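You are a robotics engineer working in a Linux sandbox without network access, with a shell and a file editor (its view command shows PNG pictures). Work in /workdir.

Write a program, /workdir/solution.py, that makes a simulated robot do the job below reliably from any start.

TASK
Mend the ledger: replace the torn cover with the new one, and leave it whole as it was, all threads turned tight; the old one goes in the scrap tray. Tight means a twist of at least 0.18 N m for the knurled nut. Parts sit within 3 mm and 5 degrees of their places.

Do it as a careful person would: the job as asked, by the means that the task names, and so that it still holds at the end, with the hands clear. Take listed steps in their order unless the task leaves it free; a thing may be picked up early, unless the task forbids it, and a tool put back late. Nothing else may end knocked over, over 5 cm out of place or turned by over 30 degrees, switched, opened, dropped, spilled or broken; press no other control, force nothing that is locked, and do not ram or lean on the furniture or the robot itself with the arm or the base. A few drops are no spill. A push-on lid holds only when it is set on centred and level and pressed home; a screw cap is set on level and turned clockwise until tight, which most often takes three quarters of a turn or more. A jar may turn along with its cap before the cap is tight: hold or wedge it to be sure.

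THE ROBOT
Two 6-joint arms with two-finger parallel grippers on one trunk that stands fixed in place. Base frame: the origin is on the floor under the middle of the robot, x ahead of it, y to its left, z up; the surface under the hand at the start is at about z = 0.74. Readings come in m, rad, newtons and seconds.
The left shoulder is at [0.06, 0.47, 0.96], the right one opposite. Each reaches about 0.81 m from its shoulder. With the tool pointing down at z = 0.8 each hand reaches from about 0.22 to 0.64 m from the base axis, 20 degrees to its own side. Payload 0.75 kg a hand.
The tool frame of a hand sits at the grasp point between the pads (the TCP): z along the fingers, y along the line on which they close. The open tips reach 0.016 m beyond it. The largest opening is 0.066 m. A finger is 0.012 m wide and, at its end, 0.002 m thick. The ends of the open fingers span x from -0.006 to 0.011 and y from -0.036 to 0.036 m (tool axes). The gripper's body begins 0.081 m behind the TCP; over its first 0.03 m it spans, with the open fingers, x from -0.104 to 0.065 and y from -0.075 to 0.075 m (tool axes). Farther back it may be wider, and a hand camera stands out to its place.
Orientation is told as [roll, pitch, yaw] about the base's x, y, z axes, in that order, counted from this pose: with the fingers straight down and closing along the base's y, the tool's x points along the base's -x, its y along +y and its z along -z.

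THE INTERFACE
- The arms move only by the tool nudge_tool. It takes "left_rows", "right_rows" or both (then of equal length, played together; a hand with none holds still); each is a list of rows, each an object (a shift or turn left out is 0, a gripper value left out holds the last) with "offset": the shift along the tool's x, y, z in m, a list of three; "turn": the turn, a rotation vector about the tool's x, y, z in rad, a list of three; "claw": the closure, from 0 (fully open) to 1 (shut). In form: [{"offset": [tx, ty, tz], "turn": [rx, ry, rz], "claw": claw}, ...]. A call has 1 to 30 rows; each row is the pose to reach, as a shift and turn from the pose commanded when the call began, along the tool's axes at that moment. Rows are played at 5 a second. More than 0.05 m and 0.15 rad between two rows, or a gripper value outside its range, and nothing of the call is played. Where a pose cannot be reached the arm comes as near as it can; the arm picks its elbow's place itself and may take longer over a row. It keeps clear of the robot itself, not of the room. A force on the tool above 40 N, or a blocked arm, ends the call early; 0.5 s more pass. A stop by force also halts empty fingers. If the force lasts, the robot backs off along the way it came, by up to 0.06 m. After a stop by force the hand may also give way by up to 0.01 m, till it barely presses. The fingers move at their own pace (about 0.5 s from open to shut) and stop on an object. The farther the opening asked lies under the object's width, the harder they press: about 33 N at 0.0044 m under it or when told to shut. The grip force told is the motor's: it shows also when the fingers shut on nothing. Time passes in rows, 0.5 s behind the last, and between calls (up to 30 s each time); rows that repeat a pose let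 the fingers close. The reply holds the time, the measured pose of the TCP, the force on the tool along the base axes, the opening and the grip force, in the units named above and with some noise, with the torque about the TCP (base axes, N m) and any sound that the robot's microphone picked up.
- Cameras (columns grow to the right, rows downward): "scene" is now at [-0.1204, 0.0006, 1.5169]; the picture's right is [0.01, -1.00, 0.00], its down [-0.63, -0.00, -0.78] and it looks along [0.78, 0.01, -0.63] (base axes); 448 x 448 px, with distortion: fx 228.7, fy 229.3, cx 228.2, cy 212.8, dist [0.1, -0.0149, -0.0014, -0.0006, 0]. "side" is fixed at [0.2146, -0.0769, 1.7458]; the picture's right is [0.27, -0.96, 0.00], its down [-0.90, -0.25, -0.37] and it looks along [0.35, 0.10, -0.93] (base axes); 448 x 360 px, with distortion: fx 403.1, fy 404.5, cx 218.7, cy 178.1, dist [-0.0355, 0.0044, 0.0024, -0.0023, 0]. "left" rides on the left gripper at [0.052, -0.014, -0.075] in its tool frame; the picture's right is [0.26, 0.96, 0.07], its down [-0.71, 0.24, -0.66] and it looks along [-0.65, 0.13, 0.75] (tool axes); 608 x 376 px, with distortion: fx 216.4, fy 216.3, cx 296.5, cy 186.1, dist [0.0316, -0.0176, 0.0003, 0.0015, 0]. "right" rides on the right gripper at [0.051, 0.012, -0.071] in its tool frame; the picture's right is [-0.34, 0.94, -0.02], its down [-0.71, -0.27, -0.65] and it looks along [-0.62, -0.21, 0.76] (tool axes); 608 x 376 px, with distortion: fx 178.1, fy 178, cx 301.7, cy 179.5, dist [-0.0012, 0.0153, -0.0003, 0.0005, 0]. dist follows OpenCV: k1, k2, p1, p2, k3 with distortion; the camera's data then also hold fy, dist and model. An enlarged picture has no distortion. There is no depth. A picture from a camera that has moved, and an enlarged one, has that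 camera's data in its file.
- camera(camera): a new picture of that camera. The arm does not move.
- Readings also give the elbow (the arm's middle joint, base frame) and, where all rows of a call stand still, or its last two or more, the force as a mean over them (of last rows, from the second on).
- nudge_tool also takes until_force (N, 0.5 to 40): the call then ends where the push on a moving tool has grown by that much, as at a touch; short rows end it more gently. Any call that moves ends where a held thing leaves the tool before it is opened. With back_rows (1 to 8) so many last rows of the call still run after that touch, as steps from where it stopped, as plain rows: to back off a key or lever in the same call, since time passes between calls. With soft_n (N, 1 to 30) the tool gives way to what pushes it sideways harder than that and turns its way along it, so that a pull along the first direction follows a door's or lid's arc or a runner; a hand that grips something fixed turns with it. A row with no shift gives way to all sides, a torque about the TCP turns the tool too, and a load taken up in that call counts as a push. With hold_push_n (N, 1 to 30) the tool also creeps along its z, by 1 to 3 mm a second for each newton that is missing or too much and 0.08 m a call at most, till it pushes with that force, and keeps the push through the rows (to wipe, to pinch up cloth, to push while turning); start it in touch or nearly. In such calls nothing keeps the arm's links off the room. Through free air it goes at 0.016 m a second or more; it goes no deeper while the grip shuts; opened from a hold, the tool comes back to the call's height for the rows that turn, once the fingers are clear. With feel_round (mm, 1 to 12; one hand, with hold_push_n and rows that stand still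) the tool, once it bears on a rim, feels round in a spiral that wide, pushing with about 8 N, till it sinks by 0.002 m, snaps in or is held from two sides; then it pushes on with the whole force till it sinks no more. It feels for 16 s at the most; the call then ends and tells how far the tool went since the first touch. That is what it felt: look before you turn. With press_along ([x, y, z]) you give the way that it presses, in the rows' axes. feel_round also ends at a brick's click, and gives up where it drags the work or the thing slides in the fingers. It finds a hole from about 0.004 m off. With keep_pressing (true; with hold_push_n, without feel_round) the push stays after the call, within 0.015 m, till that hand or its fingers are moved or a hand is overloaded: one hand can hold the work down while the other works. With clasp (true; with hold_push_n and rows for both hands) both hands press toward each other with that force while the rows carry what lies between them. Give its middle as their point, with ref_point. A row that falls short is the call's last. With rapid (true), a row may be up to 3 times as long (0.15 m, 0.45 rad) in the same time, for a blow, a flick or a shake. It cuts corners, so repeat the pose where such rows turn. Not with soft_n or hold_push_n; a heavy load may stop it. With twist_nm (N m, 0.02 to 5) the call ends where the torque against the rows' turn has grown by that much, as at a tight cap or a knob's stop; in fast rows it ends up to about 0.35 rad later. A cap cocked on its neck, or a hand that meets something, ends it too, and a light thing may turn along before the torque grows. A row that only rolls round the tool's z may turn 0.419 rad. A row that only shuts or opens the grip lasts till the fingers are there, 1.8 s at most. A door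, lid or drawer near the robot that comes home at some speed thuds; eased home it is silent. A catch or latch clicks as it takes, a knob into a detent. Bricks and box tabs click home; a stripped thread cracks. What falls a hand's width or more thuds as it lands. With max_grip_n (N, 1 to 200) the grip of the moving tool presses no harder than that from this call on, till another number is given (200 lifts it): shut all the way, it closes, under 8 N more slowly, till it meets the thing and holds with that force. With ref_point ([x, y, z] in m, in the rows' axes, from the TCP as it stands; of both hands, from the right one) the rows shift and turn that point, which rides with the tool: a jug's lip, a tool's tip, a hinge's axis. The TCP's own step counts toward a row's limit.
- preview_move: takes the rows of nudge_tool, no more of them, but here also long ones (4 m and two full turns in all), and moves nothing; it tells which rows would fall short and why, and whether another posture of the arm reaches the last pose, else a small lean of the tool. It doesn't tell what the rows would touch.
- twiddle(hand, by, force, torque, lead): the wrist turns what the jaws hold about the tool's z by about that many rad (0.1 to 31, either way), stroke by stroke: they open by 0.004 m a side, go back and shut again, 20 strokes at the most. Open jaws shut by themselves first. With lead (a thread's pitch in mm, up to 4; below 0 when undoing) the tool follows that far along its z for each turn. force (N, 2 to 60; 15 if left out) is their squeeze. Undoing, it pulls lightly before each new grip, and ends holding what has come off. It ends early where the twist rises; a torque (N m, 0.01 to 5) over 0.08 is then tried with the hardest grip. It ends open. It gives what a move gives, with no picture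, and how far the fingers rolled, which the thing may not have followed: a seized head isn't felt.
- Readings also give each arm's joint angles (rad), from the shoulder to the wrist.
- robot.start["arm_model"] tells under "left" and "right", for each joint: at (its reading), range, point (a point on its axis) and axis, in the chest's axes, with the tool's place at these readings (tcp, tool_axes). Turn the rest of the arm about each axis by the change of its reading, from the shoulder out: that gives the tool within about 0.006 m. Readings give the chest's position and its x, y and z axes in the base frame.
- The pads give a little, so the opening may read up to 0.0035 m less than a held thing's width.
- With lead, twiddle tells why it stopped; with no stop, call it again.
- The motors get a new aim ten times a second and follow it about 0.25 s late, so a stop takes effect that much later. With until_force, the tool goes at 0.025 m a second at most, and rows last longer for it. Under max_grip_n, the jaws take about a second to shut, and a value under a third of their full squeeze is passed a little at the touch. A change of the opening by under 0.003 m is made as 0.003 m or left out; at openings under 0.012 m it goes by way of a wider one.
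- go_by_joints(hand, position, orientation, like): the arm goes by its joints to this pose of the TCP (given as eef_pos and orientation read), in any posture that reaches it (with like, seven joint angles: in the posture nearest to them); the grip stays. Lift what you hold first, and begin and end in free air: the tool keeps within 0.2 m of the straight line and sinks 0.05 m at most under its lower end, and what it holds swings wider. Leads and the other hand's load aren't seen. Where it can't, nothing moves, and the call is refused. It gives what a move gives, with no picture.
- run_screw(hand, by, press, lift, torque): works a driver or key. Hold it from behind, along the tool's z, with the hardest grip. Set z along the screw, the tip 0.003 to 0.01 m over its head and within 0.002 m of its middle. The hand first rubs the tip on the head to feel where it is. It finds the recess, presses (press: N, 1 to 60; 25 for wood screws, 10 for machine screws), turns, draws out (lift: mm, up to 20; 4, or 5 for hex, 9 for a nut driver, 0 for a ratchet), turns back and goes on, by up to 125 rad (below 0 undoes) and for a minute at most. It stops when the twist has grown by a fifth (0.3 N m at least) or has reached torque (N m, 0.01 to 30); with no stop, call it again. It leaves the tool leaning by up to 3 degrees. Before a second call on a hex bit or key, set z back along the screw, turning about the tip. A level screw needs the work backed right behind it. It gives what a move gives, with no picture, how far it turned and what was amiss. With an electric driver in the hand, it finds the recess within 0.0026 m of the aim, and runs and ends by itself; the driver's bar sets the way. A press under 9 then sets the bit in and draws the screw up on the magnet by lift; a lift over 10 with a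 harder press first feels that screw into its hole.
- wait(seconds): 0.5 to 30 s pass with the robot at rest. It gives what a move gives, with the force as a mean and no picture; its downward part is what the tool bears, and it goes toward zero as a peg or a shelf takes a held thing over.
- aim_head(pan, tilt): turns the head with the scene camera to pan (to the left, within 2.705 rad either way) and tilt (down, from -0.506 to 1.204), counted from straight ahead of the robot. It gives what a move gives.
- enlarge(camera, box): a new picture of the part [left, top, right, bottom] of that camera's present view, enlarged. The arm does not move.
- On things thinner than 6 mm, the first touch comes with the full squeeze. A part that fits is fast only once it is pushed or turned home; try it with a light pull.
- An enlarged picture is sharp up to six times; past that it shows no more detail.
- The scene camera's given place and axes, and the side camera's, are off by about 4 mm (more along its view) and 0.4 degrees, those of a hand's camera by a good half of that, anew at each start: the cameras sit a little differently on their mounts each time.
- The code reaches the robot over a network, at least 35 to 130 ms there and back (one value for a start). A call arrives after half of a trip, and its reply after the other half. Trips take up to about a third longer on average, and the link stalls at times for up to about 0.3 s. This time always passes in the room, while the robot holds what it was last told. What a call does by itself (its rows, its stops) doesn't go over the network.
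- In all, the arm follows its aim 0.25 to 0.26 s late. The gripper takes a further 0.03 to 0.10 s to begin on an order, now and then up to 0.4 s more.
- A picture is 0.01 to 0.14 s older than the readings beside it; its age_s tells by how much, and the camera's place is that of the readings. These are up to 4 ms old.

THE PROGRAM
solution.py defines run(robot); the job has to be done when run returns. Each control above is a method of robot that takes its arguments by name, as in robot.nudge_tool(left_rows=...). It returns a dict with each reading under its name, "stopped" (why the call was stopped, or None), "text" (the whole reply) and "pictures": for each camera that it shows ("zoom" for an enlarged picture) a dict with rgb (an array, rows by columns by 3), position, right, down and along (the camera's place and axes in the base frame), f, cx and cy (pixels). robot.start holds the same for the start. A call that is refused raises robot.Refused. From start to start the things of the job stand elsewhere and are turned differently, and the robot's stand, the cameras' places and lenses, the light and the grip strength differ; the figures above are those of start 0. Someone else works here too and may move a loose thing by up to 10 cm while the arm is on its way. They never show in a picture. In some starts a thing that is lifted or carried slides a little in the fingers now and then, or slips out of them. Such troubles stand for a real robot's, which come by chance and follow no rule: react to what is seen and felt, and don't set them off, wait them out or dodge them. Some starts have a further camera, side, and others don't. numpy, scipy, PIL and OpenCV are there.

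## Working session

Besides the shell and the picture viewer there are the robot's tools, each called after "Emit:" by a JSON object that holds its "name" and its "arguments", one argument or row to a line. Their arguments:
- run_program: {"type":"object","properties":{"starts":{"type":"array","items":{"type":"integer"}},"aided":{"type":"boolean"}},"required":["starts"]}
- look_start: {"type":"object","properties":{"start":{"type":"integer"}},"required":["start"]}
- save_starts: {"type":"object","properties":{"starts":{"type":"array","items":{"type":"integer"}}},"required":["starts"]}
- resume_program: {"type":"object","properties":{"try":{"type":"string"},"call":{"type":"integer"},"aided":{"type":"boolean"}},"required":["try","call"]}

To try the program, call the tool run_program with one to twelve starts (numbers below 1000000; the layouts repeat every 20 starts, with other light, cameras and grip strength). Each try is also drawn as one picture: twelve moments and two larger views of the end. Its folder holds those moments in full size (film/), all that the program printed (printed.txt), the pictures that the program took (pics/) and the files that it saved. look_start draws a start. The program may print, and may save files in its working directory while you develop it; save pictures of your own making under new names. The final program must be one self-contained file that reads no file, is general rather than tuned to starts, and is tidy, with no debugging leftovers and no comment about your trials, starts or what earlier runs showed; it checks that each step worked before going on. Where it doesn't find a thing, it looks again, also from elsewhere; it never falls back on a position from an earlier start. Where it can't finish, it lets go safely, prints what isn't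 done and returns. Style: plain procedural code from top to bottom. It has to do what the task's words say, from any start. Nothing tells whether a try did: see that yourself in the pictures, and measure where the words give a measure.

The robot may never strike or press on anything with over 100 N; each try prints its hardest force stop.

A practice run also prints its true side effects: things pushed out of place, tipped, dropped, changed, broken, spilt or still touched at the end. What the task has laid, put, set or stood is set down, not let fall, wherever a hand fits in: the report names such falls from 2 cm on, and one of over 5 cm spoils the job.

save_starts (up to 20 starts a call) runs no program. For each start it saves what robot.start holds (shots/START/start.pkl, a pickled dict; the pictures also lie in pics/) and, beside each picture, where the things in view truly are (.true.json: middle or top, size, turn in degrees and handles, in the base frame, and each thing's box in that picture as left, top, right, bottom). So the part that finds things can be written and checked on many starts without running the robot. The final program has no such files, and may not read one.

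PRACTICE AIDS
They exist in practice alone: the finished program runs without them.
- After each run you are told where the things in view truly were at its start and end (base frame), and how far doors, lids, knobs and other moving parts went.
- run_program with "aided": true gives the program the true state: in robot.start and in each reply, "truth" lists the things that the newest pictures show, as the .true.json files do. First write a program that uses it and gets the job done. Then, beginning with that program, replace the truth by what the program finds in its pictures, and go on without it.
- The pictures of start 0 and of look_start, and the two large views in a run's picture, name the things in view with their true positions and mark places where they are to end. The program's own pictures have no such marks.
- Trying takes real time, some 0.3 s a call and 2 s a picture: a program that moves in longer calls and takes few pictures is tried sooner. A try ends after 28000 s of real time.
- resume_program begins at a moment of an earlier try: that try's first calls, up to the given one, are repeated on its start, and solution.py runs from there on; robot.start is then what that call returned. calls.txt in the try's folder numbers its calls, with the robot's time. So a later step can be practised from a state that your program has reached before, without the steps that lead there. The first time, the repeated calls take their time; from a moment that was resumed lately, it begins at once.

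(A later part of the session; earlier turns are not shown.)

View /workdir/pics/a.png

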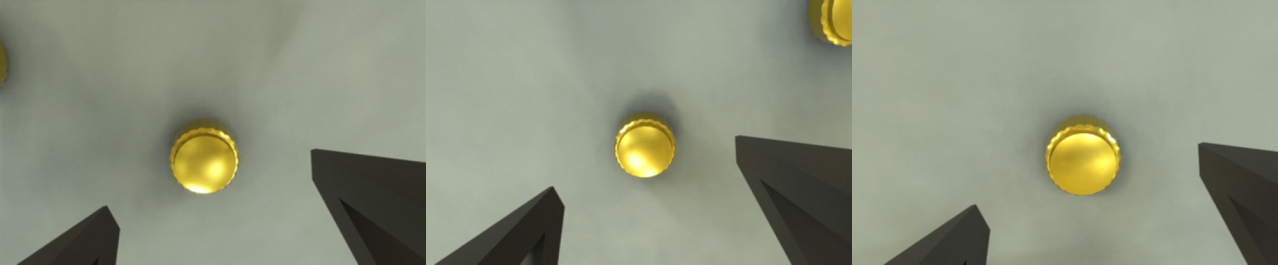

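```bash
cd /workdir/dev; wc -l src/*.py; cat src/a_geometry.py src/b_shapes.py src/c_vision.py
```

```text
   75 src/a_geometry.py
   69 src/b_shapes.py
  237 src/c_vision.py
  129 src/d_arm.py
  137 src/e_motion.py
  187 src/f_find.py
  164 src/g_calibrate.py
  141 src/h_handling.py
   77 src/i_room.py
  216 src/j_nuts.py
  227 src/k_covers.py
   75 src/l_job.py
 1734 total
"""Mend the ledger: swap its torn cover for the new one and screw it shut again.

Poses are 4 x 4 matrices in the base frame. The frame of a cover and of the
ledger lies under the middle of the spine, with x along the spine, y toward the
free edge of the board and z up.
"""
import cv2
import numpy as np
from scipy.linalg import expm
from scipy.optimize import least_squares
from scipy.spatial.transform import Rotation

UP = np.array([0.0, 0.0, 1.0])


# ---------------------------------------------------------------- geometry

def pose_of(shift=(0, 0, 0), turn=(0, 0, 0)):
    pose = np.eye(4)
    pose[:3, :3] = cv2.Rodrigues(np.array(turn, float))[0]
    pose[:3, 3] = shift
    return pose


def at(x=0.0, y=0.0, z=0.0):
    return pose_of((x, y, z))


def about(x=0.0, y=0.0, z=0.0):
    return pose_of(turn=(x, y, z))


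def inv(pose):
    return np.linalg.inv(pose)


def norm(vectors):
    return np.linalg.norm(vectors, axis=-1)


def unit(vectors):
    return vectors / (norm(vectors)[..., None] + 1e-12)


def carry(pose, points):
    return np.asarray(points) @ pose[:3, :3].T + pose[:3, 3]


def turn_of(pose):
    return Rotation.from_matrix(pose[:3, :3]).as_rotvec()


def yaw_of(pose):
    return np.arctan2(pose[1, 0], pose[0, 0])


def tilt_of(pose):
    return np.arccos(np.clip(pose[2, 2], -1, 1))


def wrap(angle):
    return (angle + np.pi) % (2 * np.pi) - np.pi


def level(pose):
    return at(*pose[:3, 3]) @ about(z=yaw_of(pose))


def between(first, last, share):
    step = inv(first) @ last
    return first @ pose_of(share * step[:3, 3], share * turn_of(step))


DOWN = about(y=np.pi)


# ---------------------------------------------------------------- the things

POST_X = (-0.062, 0.062)
BLOCK_TOP = 0.031
SPINE_TOP = 0.016
NUT_TOP = 0.0145
NUT_MIDDLE = np.array([0.0, 0.0, 0.0062])
THREAD_START = 0.0055
POST_TIP = 0.0095
TRAY_RIM = 0.0375
COVER_MIDDLE = (0.0, 0.064, 0.0)

GREY = (140, 140, 140)
BRASS = (205, 160, 45)
RED = (125, 35, 42)
BROWN = (138, 102, 76)
CREAM = (190, 172, 135)


def block(x0, x1, y0, y1, z0, z1):
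    return np.array([(x, y, z) for x in (x0, x1) for y in (y0, y1) for z in (z0, z1)])


def drum(radius, z0, z1):
    angles = np.arange(32) * np.pi / 16
    return np.array([(radius * np.cos(a), radius * np.sin(a), z) for a in angles for z in (z0, z1)])


def cover_shape(board, border, label, spine, patches):
    top = 0.004
    parts = [(block(-0.1125, 0.1125, 0.0, 0.144, 0, top), board, 1),
             (block(-0.102, 0.102, 0.026, 0.134, top, top), border, 0),
             (block(-0.0931, 0.0932, 0.0351, 0.125, top, top), board, 0.5),
             (block(-0.0598, -0.0392, 0.0426, 0.1175, top, top), label, 1)]
    parts += [(np.array([(x, y, top) for x, y in patch]), label, 0) for patch in patches]
    parts += [(block(-0.1121, 0.1121, -0.016, 0.016, 0, SPINE_TOP), spine, 1),
              (block(-0.1121, 0.1121, 0.016, 0.0165, top, SPINE_TOP), spine, 0)]
    parts += [(drum(0.0036, SPINE_TOP, SPINE_TOP) + (x, 0, 0), (22, 18, 18), 1) for x in POST_X]
    return parts


# A shape is a list of convex parts from the bottom up: corners, colour, weight of its outline.
SHAPES = {
    "tray": [(block(-0.14, 0.14, -0.112, 0.112, 0, TRAY_RIM), (108, 108, 109), 0.1),
             (block(-0.14, 0.14, -0.112, 0.112, TRAY_RIM, TRAY_RIM), GREY, 0.5),
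             (block(-0.137, 0.137, -0.109, 0.109, TRAY_RIM, TRAY_RIM), (108, 108, 109), 1)],
    "new": cover_shape(RED, (175, 100, 62), (228, 222, 210), (62, 54, 54), []),
    "torn": cover_shape(BROWN, (148, 120, 80), CREAM, (114, 95, 82),
                        [[(0.1125, 0.144), (0.1125, 0.075), (0.01, 0.144)],
                         [(-0.1125, 0.144), (-0.1125, 0.108), (-0.07, 0.144)]]),
    "ledger": [(block(-0.1125, 0.1125, -0.016, 0.144, 0, 0.004), (95, 35, 45), 0.5),
               (block(-0.109, 0.109, -0.0157, 0.139, 0.004, BLOCK_TOP), (185, 175, 158), 0.5)],
}
for index in (0, 1):
    for kind, foot in (("tip", 0.0), ("post", -SPINE_TOP)):
        SHAPES[f"{kind}{index}"] = [(np.vstack([drum(0.003, foot, 0.0075), drum(0.00185, 0, POST_TIP)]), BRASS, 0.4)]
    SHAPES[f"nut{index}"] = [(np.vstack([drum(0.0133, 0.0005, 0.0118), drum(0.0113, 0, NUT_TOP)]), BRASS, 0.4)]

# Things hide each other in the order of their heights with this added.
LAYER = {"tray": -0.1, "ledger": 0.018, "torn": 0.008, "nut0": 0.003, "nut1": 0.003}

place = {}
size = {name: np.ones(3) for name in SHAPES}

LABELS = {"tray": "scrap tray", "new": "new cover", "torn": "torn cover", "ledger": "ledger",
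          "post0": "first post", "post1": "second post", "tip0": "first post's tip", "tip1": "second post's tip",
          "nut0": "first nut", "nut1": "second nut"}


# ---------------------------------------------------------------- seeing

def tone(colour):
    return np.log(np.asarray(colour, np.float32) + 15)


def view_of(picture):
    """A picture with its lens and the camera's pose as they are told."""
    pose = np.eye(4)
    pose[:3] = np.transpose([picture[key] for key in ("right", "down", "along", "position")])
    return {"tone": tone(picture["rgb"]), "pose": pose, "dist": picture.get("dist", [0] * 5),
            "focal": np.array([picture["f"], picture.get("fy", picture["f"])]),
            "middle": np.array([picture["cx"], picture["cy"]]),
            "clear": np.pad(np.ones(np.subtract(picture["rgb"].shape[:2], 6), np.float32), 3)}


def pixels(view, points, pose=None):
    local = carry(inv(view["pose"] if pose is None else pose), points)
    depth = np.maximum(local[..., 2], 0.35 * np.hypot(local[..., 0], local[..., 1]))
    x, y = local[..., 0] / depth, local[..., 1] / depth
    k1, k2, p1, p2, k3 = view["dist"]
    r = np.minimum(x * x + y * y, 3.0)
    swell = 1 + r * (k1 + r * (k2 + r * k3))
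    bent = np.stack([x * swell + 2 * p1 * x * y + p2 * (r + 2 * x * x),
                     y * swell + 2 * p2 * x * y + p1 * (r + 2 * y * y)], -1)
    return bent * view["focal"] + view["middle"]


def sample(image, spots):
    spots = spots.astype(np.float32)
    return cv2.remap(image, spots[..., 0], spots[..., 1], cv2.INTER_LINEAR)


def shadow(points, eye, height):
    """Where the sight lines through the points meet a level plane."""
    drop = np.maximum(eye[2] - points[..., 2:], 0.002)
    return eye[:2] + (points[..., :2] - eye[:2]) * (eye[2] - height) / drop


def outlines(places, eye):
    """The outline of each part as the eye sees it, in the order in which they cover each other."""
    found = []
    for name in sorted(places, key=lambda n: places[n][2, 3] + LAYER.get(n, 0)):
        for corners, colour, weight in SHAPES[name]:
            corners = carry(places[name], corners * size[name])
            hull = cv2.convexHull(shadow(corners, eye, eye[2] - 1).astype(np.float32), returnPoints=False)
            found.append((name, corners[hull[:, 0]], tone(colour), weight))
    return found


def expected_edges(view, names, places):
    """Points on the visible outlines of the named things, with the change of colour across each."""
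    eye = view["pose"][:3, 3]
    parts = outlines(places, eye)
    rows = []
    for number, (name, ring, _, weight) in enumerate(parts):
        if name in names and weight:
            steps = np.roll(ring, -1, 0) - ring
            lengths = np.r_[0, np.cumsum(norm(steps))]
            gap = max(7 * norm(ring.mean(0) - eye) / view["focal"][0], lengths[-1] / 160)
            marks = np.arange(gap / 2, lengths[-1], gap)
            side = np.searchsorted(lengths, marks) - 1
            along = unit(steps)[side]
            rows.append(np.c_[ring[side] + along * (marks - lengths[side])[:, None], along,
                              np.tile([number, weight], (len(marks), 1))])
    rows = np.vstack(rows)
    points, along, owner = rows[:, :3], rows[:, 3:6], rows[:, 6].astype(int)
    outward = unit(np.cross(points - eye, along))
    pixel = norm(points - eye)[:, None] / view["focal"][0]
    rays = np.array([points + step * pixel * outward for step in (-0.3, 2, -3.5)]) - eye
    seen = np.full(rays.shape[:2], -1)
    for number, (_, ring, _, _) in enumerate(parts):
        walls = np.cross(ring - eye, np.roll(ring, -1, 0) - ring)
        seen[(rays @ walls.T <= 0).all(-1)] = number
    colours = np.array([part[2] for part in parts] + [tone(GREY)])
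    change = colours[seen[1]] - colours[owner]
    shiny = (colours[owner] == tone(BRASS)).all(1)
    change[shiny] -= change[shiny].mean(1, keepdims=True)
    spots = pixels(view, points)
    ahead = unit(pixels(view, points + 1e-4 * along) - spots)
    things = np.array([part[0] for part in parts])
    sliver = (seen[2] > owner) & ~np.isin(things[seen[2]], list(names))
    keep = ((seen[0] == owner) & (seen[1] < owner) & ~sliver & (norm(change) > 0.12)
            & (unit(points - eye) @ view["pose"][:3, 2] > 0.55) & (sample(view["clear"], spots[None])[0] > 0.99))
    edges = {"point": points, "along": along, "change": change, "weight": rows[:, 7],
             "normal": np.c_[-ahead[:, 1], ahead[:, 0]], "pixel": pixel[:, 0], "name": things[owner]}
    return {key: value[keep] for key, value in edges.items()}


def freedom(pose, shifts=(0, 0, 0), turns=(0, 0, 0), stretches=()):
    """The ways in which a thing may be off, along the axes of the pose, each at its likely extent."""
    ways = [np.diag([*stretch, 0.0]) for stretch in stretches]
    for axis, shift, turn in zip(np.eye(3), shifts, turns):
        sliding, turning = np.zeros((2, 4, 4))
        sliding[:3, 3] = shift * axis
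        turning[:3, :3] = turn * np.cross(np.eye(3), axis)
        ways += [way for way in (sliding, turning) if way.any()]
    return [pose @ way @ inv(pose) for way in ways]


def moved(places, names, ways, amounts):
    motion = expm(np.tensordot(amounts, ways, 1))
    return {name: motion @ pose if name in names else pose for name, pose in places.items()}


def narrow_down(score, sway, spread):
    """Search by ever tighter random trials; score is told how many pixels the trials still scatter."""
    chance = np.random.default_rng(0)
    best = np.zeros(len(spread))
    for count in (1500, 800, 600, 400, 400, 300, 300, 300, 300, 300):
        scatter = np.sqrt((sway @ spread * sway).sum(1).mean())
        if scatter < 0.8:
            break
        trials = chance.multivariate_normal(best, spread, count)
        elite = trials[np.argsort(-score(trials, scatter))[:25]]
        best, spread = elite[:6].mean(0), np.cov(elite.T) + 0.12 * spread
    return best


def sway_of(view, edges, ways):
    """How many pixels each way moves each edge point across its edge."""
    points = edges["point"]
    return np.transpose([((pixels(view, points + 0.01 * carry(way, points)) - pixels(view, points))
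                          * edges["normal"]).sum(1) / 0.01 for way in ways])


def likeness(change, wanted):
    return 2 * (change * wanted).sum(-1) / (norm(change) ** 2 + norm(wanted) ** 2 + 0.02)


def fit_colours(view, edges, ways):
    """The coarse stage: bring the right colours to the two sides of each edge."""
    edges = {key: value[::1 + len(value) // 130] for key, value in edges.items()}
    pixel = np.median(edges["pixel"])

    def score(trials, scatter):
        reach = max(min(0.7 * scatter, 0.008 / pixel), 2)
        motions = np.tensordot(trials, ways, 1)
        motions = np.eye(4) + motions + motions @ motions / 2
        spots = pixels(view, edges["point"] @ motions[:, :3, :3].transpose(0, 2, 1) + motions[:, None, :3, 3])
        outside, inside = spots + reach * edges["normal"], spots - reach * edges["normal"]
        image = cv2.GaussianBlur(view["tone"], (0, 0), 0.4 * reach)
        alike = likeness(sample(image, outside) - sample(image, inside), edges["change"])
        clear = sample(view["clear"], outside) * sample(view["clear"], inside)
        return (alike * clear + 0.2 * (1 - clear)).mean(1) - 0.003 * norm(trials) ** 2

    return narrow_down(score, sway_of(view, edges, ways), np.eye(len(ways)))


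def edge_strength(view, edges, span):
    """How sharply the colour changes the expected way, by half pixels across each edge."""
    offsets = np.arange(-span - 0.75, span + 0.8, 0.5)
    normal = edges["normal"][:, None]
    lines = pixels(view, edges["point"])[:, None] + normal * offsets[:, None]
    profile = np.exp([sample(view["tone"], lines + k * normal[..., ::-1] * (1, -1)) for k in range(-2, 3)]).mean(0)
    profile /= cv2.blur(profile, (17, 1))
    slope = ((profile[:, 3:] - profile[:, :-3]) * unit(edges["change"])[:, None]).sum(-1)
    return slope / (0.02 + 0.1 * norm(edges["change"])[:, None])


def fit_lines(view, edges, ways):
    """The middle stage: lay as many edge points as possible on sharp edges nearby."""
    span = 20
    strength = np.maximum(edge_strength(view, edges, span), 0).astype(np.float32)
    strength = strength ** 2 / (strength ** 2 + 4)
    sway = sway_of(view, edges, ways)
    weights = np.sqrt(edges["weight"])

    def score(trials, scatter):
        width = 1 + 2 * int(0.7 * scatter)
        wide = cv2.blur(cv2.dilate(strength, np.ones((1, width))), (width, 1))
        columns = np.clip(np.rint(2 * (trials @ sway.T + span)), 0, 4 * span).astype(int)
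        return wide[np.arange(len(sway)), columns] @ weights / weights.sum() - 0.002 * norm(trials) ** 2

    return narrow_down(score, sway, inv(np.eye(len(ways)) + sway.T @ sway / len(sway) / 3 ** 2))


def match_edges(view, edges, span):
    """For each edge point, how many pixels off the picture's edge lies, and whether there is one."""
    strength = edge_strength(view, edges, span + 0.5)
    offsets = np.arange(-span, span + 0.1, 0.5)
    before, peak, after = strength[:, :-2], strength[:, 1:-1], strength[:, 2:]
    merit = peak * (peak > 1) * (peak >= before) * (peak > after) * np.exp(-(offsets / span) ** 2)
    pick = np.arange(len(peak)), merit.argmax(1)
    bend = np.minimum(before[pick] + after[pick] - 2 * peak[pick], -1e-6)
    found = merit[pick] > 0
    return np.where(found, offsets[pick[1]] + 0.25 * (before[pick] - after[pick]) / bend, span), found


def edge_noise(edges):
    return np.hypot(0.45, 0.00015 / edges["pixel"])


def fit(views, names, ways, places):
    """Move the named things together till their outlines lie on those in the pictures.

    Returns the new places, the share of the expected edge points that were found, and their number.
    Half of the share goes by the direction in which the edges match worst.
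    """
    amounts = np.zeros(len(ways))
    for stage in (fit_colours, fit_lines):
        edges = expected_edges(views[0], names, moved(places, names, ways, amounts))
        if len(edges["point"]) < 6:
            return places, 0.0, 0
        amounts += stage(views[0], edges, ways)
    for span in (4, 3, 3):
        rows = []
        for view in views:
            edges = expected_edges(view, names, moved(places, names, ways, amounts))
            if len(edges["point"]):
                gaps, found = match_edges(view, edges, span)
                rows.append(np.c_[np.c_[sway_of(view, edges, ways), gaps] / edge_noise(edges)[:, None],
                                  found, edges["weight"], edges["along"][:, :2]])
        if not rows:
            return places, 0.0, 0
        rows = np.vstack(rows)
        sway, (gaps, found, weights), along = rows[:, :-5], rows[:, -5:-2].T, rows[:, -2:]
        step = np.zeros(len(ways))
        for width in (span, 0.7 * span, 2, 2):
            trust = sway.T * 0.3 * found * weights / (1 + ((gaps - sway @ step) / width) ** 2) ** 2
            step = np.linalg.solve(trust @ sway + np.eye(len(ways)), trust @ gaps - amounts)
        amounts += step
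    matched = found * np.clip(1.5 - abs(gaps - sway @ step) / 3, 0, 1)
    share = np.average(matched, weights=weights)
    extent = np.eye(2) + along.T * weights @ along
    weakest = np.linalg.eigvals(inv(extent) @ (share * np.eye(2) + along.T * weights * matched @ along)).real.min()
    return moved(places, names, ways, amounts), (share + weakest) / 2, weights.sum()


def accept(places):
    """Take over fitted places; a stretch in them goes into the thing's size."""
    for name, pose in places.items():
        stretch = norm(pose[:3, :3].T)
        size[name] = size[name] * stretch
        place[name] = pose_of(pose[:3, 3], turn_of(pose[:3, :3] / stretch))
```

```bash
cd /workdir/dev; cat src/d_arm.py src/e_motion.py src/h_handling.py
```

```text
# ---------------------------------------------------------------- the arms

SHOULDER = {"left": np.array([0.06, 0.47, 0.96]), "right": np.array([0.06, -0.47, 0.96])}
UPPER_ARM = (0.05955, 0.0, 0.3)
FOREARM = 0.3
WRIST = 0.19974

# What separates a reading from the truth, each at its likely extent: the arm's footing (6),
# the joints' zeros (6), the sag of shoulder and elbow (2) and the camera's mount (6).
FLAW_SPREAD = np.array([0.01] * 3 + [0.006] * 3 + [0.012, 0.02, 0.02, 0.035, 0.035, 0.035]
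                       + [0.01] * 2 + [0.002, 0.002, 0.004] + [0.004] * 3)
flaws = {hand: np.zeros(len(FLAW_SPREAD)) for hand in SHOULDER}
readings = {}


def tool_pose(hand, joints):
    return (pose_of(SHOULDER[hand], joints[0] * UP) @ about(y=joints[1])
            @ pose_of(UPPER_ARM, (0, joints[2], 0)) @ pose_of(FOREARM * UP, joints[3] * UP)
            @ about(y=joints[4]) @ pose_of(WRIST * UP, joints[5] * UP))


def wrist_from_shoulder(hand, pose):
    return pose[..., :3, 3] - WRIST * pose[..., :3, 2] - SHOULDER[hand]


def joints_for(hand, pose):
    x, y, z = wrist_from_shoulder(hand, pose)
    upper, crook = norm(UPPER_ARM), np.arctan2(UPPER_ARM[0], UPPER_ARM[2])
    bend = np.arccos(min((x * x + y * y + z * z - upper ** 2 - FOREARM ** 2) / (2 * upper * FOREARM), 1))
    swing = np.arctan2(y, x)
    lean = np.arctan2(np.hypot(x, y), z) - np.arctan2(FOREARM * np.sin(bend), upper + FOREARM * np.cos(bend))
    rest = about(y=-lean - bend) @ about(z=-swing) @ pose
    return np.array([swing, lean - crook, bend + crook, np.arctan2(rest[1, 2], rest[0, 2]),
                     tilt_of(rest), np.arctan2(rest[2, 1], -rest[2, 0])])


def joint_flaws(flaw, joints):
    forearm = np.sin(joints[1] + joints[2])
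    return flaw[6:12] + np.array([0, flaw[12] * (np.sin(joints[1] + 0.2) + 0.5 * forearm), flaw[13] * forearm, 0, 0, 0])


def true_pose(hand, read, flaw):
    joints = joints_for(hand, read)
    return pose_of(flaw[:3], flaw[3:6]) @ tool_pose(hand, joints + joint_flaws(flaw, joints))


def read_joints(hand, pose):
    """The joint readings at which the hand truly has this pose."""
    flaw = flaws[hand]
    joints = joints_for(hand, inv(pose_of(flaw[:3], flaw[3:6])) @ pose)
    return joints - joint_flaws(flaw, joints - joint_flaws(flaw, joints))


def read_pose(hand):
    roll, pitch, yaw = readings[hand + "_orientation"]
    return at(*readings[hand + "_eef_pos"]) @ about(z=yaw) @ about(y=pitch) @ about(x=roll) @ DOWN


def hand_pose(hand):
    return true_pose(hand, read_pose(hand), flaws[hand])


def opening(hand):
    return readings[hand + "_gripper_width"]


def camera_pose(hand, view, flaw):
    return true_pose(hand, view["read"], flaw) @ view["mount"] @ pose_of(flaw[14:17], flaw[17:])


def hand_view(hand, picture):
    """A hand camera's picture at its true pose, with the fingers masked out."""
    view = view_of(picture)
    view["read"] = read_pose(hand)
    view["mount"] = inv(view["read"]) @ view["pose"]
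    view["pose"] = camera_pose(hand, view, flaws[hand])
    finger = np.vstack([block(-0.008, 0.013, -0.002, 0.005, 0.018, 0.018),
                        block(-0.016, 0.021, -0.002, 0.04, -0.03, -0.07)])
    carriage = block(-0.02, 0.021, 0, 0.075, -0.055, -0.075)
    for corners in (finger, carriage):
        for side in (-1, 1):
            spots = pixels(view, (corners + (0, opening(hand) / 2, 0)) * (1, side, 1), view["mount"])
            cv2.fillConvexPoly(view["clear"], cv2.convexHull(spots.astype(np.int32)), 0)
    return view


def sightings(view, names, shift, turn):
    """The edge points found in a view whose own pose is in doubt: on the things, and in the picture."""
    places, share, count = fit([view], names, freedom(view["pose"], [shift] * 3, [turn] * 3), place)
    if share < 0.42 or count < 20:
        return None
    edges = expected_edges(view, names, places)
    gaps, found = match_edges(view, edges, 3)
    return {"view": view, "share": share, "name": edges["name"], "normal": edges["normal"],
            "point": carry(place[names[0]] @ inv(places[names[0]]), edges["point"]),
            "spot": pixels(view, edges["point"]) + gaps[:, None] * edges["normal"],
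            "weight": found * np.sqrt(0.1 * edges["weight"]) / edge_noise(edges)}


def solve_flaws(hand, seen, groups):
    """Find the arm's flaws and the things' places that explain all sightings at once."""
    splits = np.cumsum([len(FLAW_SPREAD)] + [len(ways) for _, ways in groups])

    def misses(unknowns):
        flaw, *amounts = np.split(unknowns, splits)
        motions = {name: np.eye(4) for name in place}
        for (names, ways), amount in zip(groups, amounts):
            motions = moved(motions, names, ways, amount)
        result = []
        for sight in seen:
            points = sight["point"].copy()
            for name, motion in motions.items():
                points[sight["name"] == name] = carry(motion, points[sight["name"] == name])
            spots = pixels(sight["view"], points, camera_pose(hand, sight["view"], flaw * FLAW_SPREAD))
            result.append(((spots - sight["spot"]) * sight["normal"]).sum(1) * sight["weight"])
        return result

    def softened(unknowns):
        miss = np.concatenate(misses(unknowns))
        return np.r_[miss / (1 + (miss / 0.5) ** 2) ** 0.3, unknowns]

    unknowns = least_squares(softened, np.zeros(splits[-1]), ftol=1e-4, max_nfev=60).x
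    flaw, *amounts = np.split(unknowns, splits)
    flaws[hand] = flaw * FLAW_SPREAD
    for (names, ways), amount in zip(groups, amounts):
        accept(moved(place, names, ways, amount))
    return [np.median(abs(miss[miss != 0])) for miss in misses(unknowns)]


# ---------------------------------------------------------------- moving

FRICTION = np.array([0.0035, 0.012, 0.009, 0.005, 0.003, 0.007])
STIFFNESS = np.array([120.0, 240.0, 200.0, 45.0, 45.0, 18.0])
FULL_OPENING = 0.066
command = {}
held = {}


class Trouble(Exception):
    """A step has not worked."""


def act(control, **arguments):
    reply = control(**arguments)
    readings.update(reply)
    for hand, (name, in_hand) in held.items():
        place[name] = hand_pose(hand) @ in_hand
    return reply


def sag(joints):
    """How far its own weight bends the arm's joints past their aim."""
    forearm = np.sin(joints[1] + joints[2])
    return np.array([0, 0.0167 * (np.sin(joints[1] + 0.2) + 0.5 * forearm), 0.01 * forearm, 0, 0, 0])


def resting(hand, joints):
    """The command under which the arm rests at these joint readings."""
    return tool_pose(hand, joints - sag(joints))


def leverage(hand, joints):
    """How the tool shifts and turns with each joint."""
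    now = tool_pose(hand, joints)
    nearby = [tool_pose(hand, joints + 0.001 * one) for one in np.eye(6)]
    return np.transpose([np.r_[near[:3, 3] - now[:3, 3], turn_of(near @ inv(now))] for near in nearby]) / 0.001


def travel(robot, hand, pose):
    """Go through free air to a pose, roughly."""
    goal = resting(hand, read_joints(hand, pose))
    angles = Rotation.from_matrix((goal @ DOWN)[:3, :3]).as_euler("xyz")
    act(robot.go_by_joints, hand=hand, position=goal[:3, 3].tolist(), orientation=angles.tolist())
    command[hand] = goal


def play(robot, hand, goals, claws, **options):
    """Command these poses row by row; tells why the rows were stopped, or None."""
    for first in range(0, len(goals), 30):
        steps = [inv(command[hand]) @ goal for goal in goals[first:first + 30]]
        rows = [{"offset": step[:3, 3].tolist(), "turn": turn_of(step).tolist()} for step in steps]
        for row, claw in zip(rows, claws[first:]):
            if claw is not None:
                row["claw"] = claw
        reply = act(robot.nudge_tool, **{hand + "_rows": rows}, **options)
        command[hand] = command[hand] @ steps[-1]
        if reply["stopped"]:
            command[hand] = resting(hand, joints_for(hand, read_pose(hand)))
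            if "torque" not in reply["stopped"]:
                raise Trouble(f"the {hand} hand was stopped: {reply['stopped']}")
            return reply["stopped"]
    return None


def follow(robot, hand, path, push=(0, 0, 0), width=None, **options):
    """Run the joints along a path, each led by as much as its friction, its weight and the push hold it back.

    Given a width, the hand first stops pushing on whatever it touches and works its fingers.
    """
    path = np.array([joints_for(hand, read_pose(hand)), *path])
    claws = [] if width is None else [None, None, 1 - width / FULL_OPENING]
    goals = [resting(hand, path[0])] * len(claws)
    for k, joints in enumerate(path):
        heading = path[min(k + 2, len(path) - 1)] - path[max(k - 2, 0)]
        lead = FRICTION * np.clip(heading / 0.0015, -1, 1) + push @ leverage(hand, joints)[:3] / STIFFNESS
        goals.append(tool_pose(hand, joints + lead - sag(joints)))
    return play(robot, hand, goals, claws, **options)


def glide(robot, hand, *poses, pace=0.02, **options):
    """Move in straight lines through the poses, by pace metres a row."""
    path, last = [], hand_pose(hand)
    for pose in poses:
        step = inv(last) @ pose
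        count = int(max(norm(step[:3, 3]) / pace, norm(turn_of(step)) / min(5 * pace, 0.1))) + 1
        path += [read_joints(hand, between(last, pose, (k + 1) / count)) for k in range(count)]
        last = pose
    return follow(robot, hand, path, **options)


def miss_of(hand, pose):
    now = hand_pose(hand)
    return np.r_[pose[:3, 3] - now[:3, 3], turn_of(pose @ inv(now))]


def creep(robot, hand, *poses, pace=0.003, **options):
    """Small moves that spare the arm's two stickiest joints, at the price of a slight lean."""
    joints = joints_for(hand, read_pose(hand))
    effect = leverage(hand, joints)[np.ix_([0, 1, 2, 5], [1, 3, 4, 5])]
    path, last = [], np.zeros(4)
    for pose in poses:
        miss = miss_of(hand, pose)[[0, 1, 2, 5]]
        for step in np.linspace(last, miss, int(norm((miss - last)[:3]) / pace) + 2)[1:]:
            path.append(joints + np.insert(np.linalg.solve(effect, step), [0, 1], 0))
        last = miss
    return follow(robot, hand, path, **options)


def settle(robot, hand, pose, within=0.001):
    """Creep up to a pose till the hand is close enough."""
    for _ in range(4):
        if norm(miss_of(hand, pose)[:3] * (1, 1, 0.7)) > within:
            creep(robot, hand, pose)


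def set_opening(robot, hand, width):
    follow(robot, hand, [], width=width, max_grip_n=200)


def facing(hand, spot):
    """The hand straight down at a spot, with its last joint in the middle."""
    x, y, _ = spot - SHOULDER[hand]
    return at(*spot) @ about(z=np.arctan2(y, x)) @ DOWN


def withdraw(robot, hand):
    """Lift a hand clear of everything on the table."""
    low = table["height"] + 0.12 - hand_pose(hand)[2, 3]
    if low > 0.015:
        glide(robot, hand, at(z=low) @ hand_pose(hand), pace=0.012)


def park(robot, hand):
    withdraw(robot, hand)
    travel(robot, hand, facing(hand, SHOULDER[hand] * (1, 1.1, 1) + (0.22, 0, 0.08)))

# ---------------------------------------------------------------- handling

CARRY_HEIGHT = 0.105
SPINE_OPENING = 0.047
NUT_GRIP = 0.0195
NUT_OPENING = 0.044
PADS = np.array([0.0027, 0.0, 0.0])


def look(robot, hand, names, shift=0.004, turn=0.03, rise=0.0005, lean=0.003):
    """Check and correct the place of things in a new picture from the hand."""
    view = steady_view(robot, hand)
    middle = at(*corners_of(names).mean(0)) @ about(z=yaw_of(place[names[0]]))
    for wider, needed in ((1, 0.45), (3, 0.58)):
        ways = freedom(middle, (wider * shift, wider * shift, rise), (lean, lean, wider * turn))
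        places, share, count = fit([view], names, ways, place)
        if share > needed and count > 15:
            accept(places)
            return
    raise Trouble(f"the {LABELS[names[0]]} isn't where it was")


def brass_view(robot, camera, points):
    """A close view that shows only how yellow things are, which the glints on brass hardly change."""
    view = snap(robot, camera, points)
    yellow = view["tone"] @ np.float32([0.5, 0.5, -1])
    view["tone"] = 5 + yellow[..., None] * np.float32([1, 1, -2]) / 3
    for key in ("tone", "clear"):
        view[key] = cv2.resize(view[key], None, fx=1 / 3, fy=1 / 3, interpolation=cv2.INTER_AREA)
    view["focal"], view["middle"] = view["focal"] / 3, (view["middle"] - 1) / 3
    return view


def see_brass(robot, name, doubt=0.003, needed=0.45):
    """Check and correct the place of a nut or a post in the right hand's view; its height only if that is far off."""
    margins = 1.5 * doubt * block(-1, 1, -1, 1, 0, 0)
    act(robot.wait, seconds=0.5)
    view = brass_view(robot, "right", np.vstack([corners_of([name]) + margin for margin in margins]))
    places, share, count = fit([view], [name], freedom(place[name], (doubt, doubt, 0.002)), place)
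    if share < needed or count < 2.5:
        raise Trouble(f"the {LABELS[name]} isn't where it should be")
    rise = places[name][2, 3] - place[name][2, 3]
    if name.startswith("nut"):
        place[name] = at(z=rise - np.clip(rise, -0.0025, 0.0018)) @ place[name]
    was, now = corners_of([name]).mean(0), corners_of([name], places).mean(0)
    for part in book if name in book else [name]:
        place[part] = at(*shadow(now, view["pose"][:3, 3], was[2]) - was[:2]) @ place[part]


def raised(pose, height=CARRY_HEIGHT):
    """The pose, at least this high over the table."""
    return at(z=max(table["height"] + height - pose[2, 3], 0)) @ pose


def move_over(robot, hand, pose):
    """Up, across and down to a pose."""
    if overreach(hand, raised(pose)) > 0.013:
        raise Trouble(f"the work lies beyond the {hand} hand's reach")
    if hand in held:
        glide(robot, hand, raised(hand_pose(hand)), raised(pose), pose, pace=0.016)
        return
    withdraw(robot, hand)
    travel(robot, hand, raised(pose, 0.13))
    glide(robot, hand, pose)


def note_grip(hand, name):
    held[hand] = (name, inv(hand_pose(hand)) @ place[name])


def grip(robot, hand, name):
    """Shut the fingers on a nut or a cover's spine."""
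    set_opening(robot, hand, 0)
    check_grip(hand, name)
    note_grip(hand, name)


def has_grip(hand, name):
    width = (0.0258 if name.startswith("nut") else 0.0325) * size[name][0]
    return abs(opening(hand) - width) < 0.004


def check_grip(hand, name):
    if not has_grip(hand, name):
        raise Trouble(f"the fingers don't have the {LABELS[name]}")


def let_go(robot, hand, width):
    held.pop(hand, None)
    set_opening(robot, hand, width)


def holding_at(hand, pose):
    """The hand's pose that gives what it holds this pose."""
    return pose @ inv(held[hand][1])


def nut_over(spot):
    """The right hand's pose that brings the underside of the nut in it to a spot, as upright as may be."""
    lean = np.clip(tilt_of(DOWN @ held["right"][1]) - 0.2, 0, 0.8)
    pose = facing("right", spot) @ about(y=-lean)
    return at(*spot - (pose @ held["right"][1])[:3, 3]) @ pose


def touch_down(robot, hand, pose):
    """Lower the hand to a pose and on, till what it holds bears on something."""
    glide(robot, hand, at(z=0.006) @ pose, pace=0.008)
    for depth in np.arange(0.003, 0.016, 0.003):
        goal = at(z=-depth) @ pose
        creep(robot, hand, goal)
        if miss_of(hand, goal)[2] < -0.0022:
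            follow(robot, hand, [])
            return
    raise Trouble(f"nothing bears the {LABELS[held[hand][0]]}")


def circle_down(robot, seat, first, last, radius, twist=0.0):
    """Sink from one height over a seat to another in widening circles, so that a hole finds its post."""
    turns = [at(share * radius * np.cos(k), share * radius * np.sin(k), first + share * (last - first))
             @ seat @ about(z=twist * np.sin(0.6 * k)) for k, share in enumerate(np.linspace(0.15, 1, 22))]
    creep(robot, "right", *turns, at(z=last - 0.0005) @ seat, pace=0.004)


def roll_path(spot, angle, pace):
    """The right arm's joints as the last one turns to an angle and the wrist keeps the nut's axis at a spot."""
    pivot = held["right"][1][:3, 3] if "right" in held else PADS
    joints, start = joints_for("right", read_pose("right")), hand_pose("right")
    effect = leverage("right", joints)[:3, [1, 3, 4]]
    drift = spot - carry(start, pivot)
    drift[2] *= abs(drift[2]) > 0.0015
    turn, path = angle - joints[5], []
    for share in np.linspace(0, 1, int(abs(turn) / pace) + 2)[1:]:
        orbit = carry(start @ about(z=share * turn), pivot) - carry(start, pivot)
        shoulder, swing, pitch = np.linalg.solve(effect, share * drift - orbit)
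        path.append(joints + (0, shoulder, 0, swing, pitch, share * turn))
    return path


def spin(robot, spot, angle, **options):
    return follow(robot, "right", roll_path(spot, angle, 0.36), rapid=True, **options)
```

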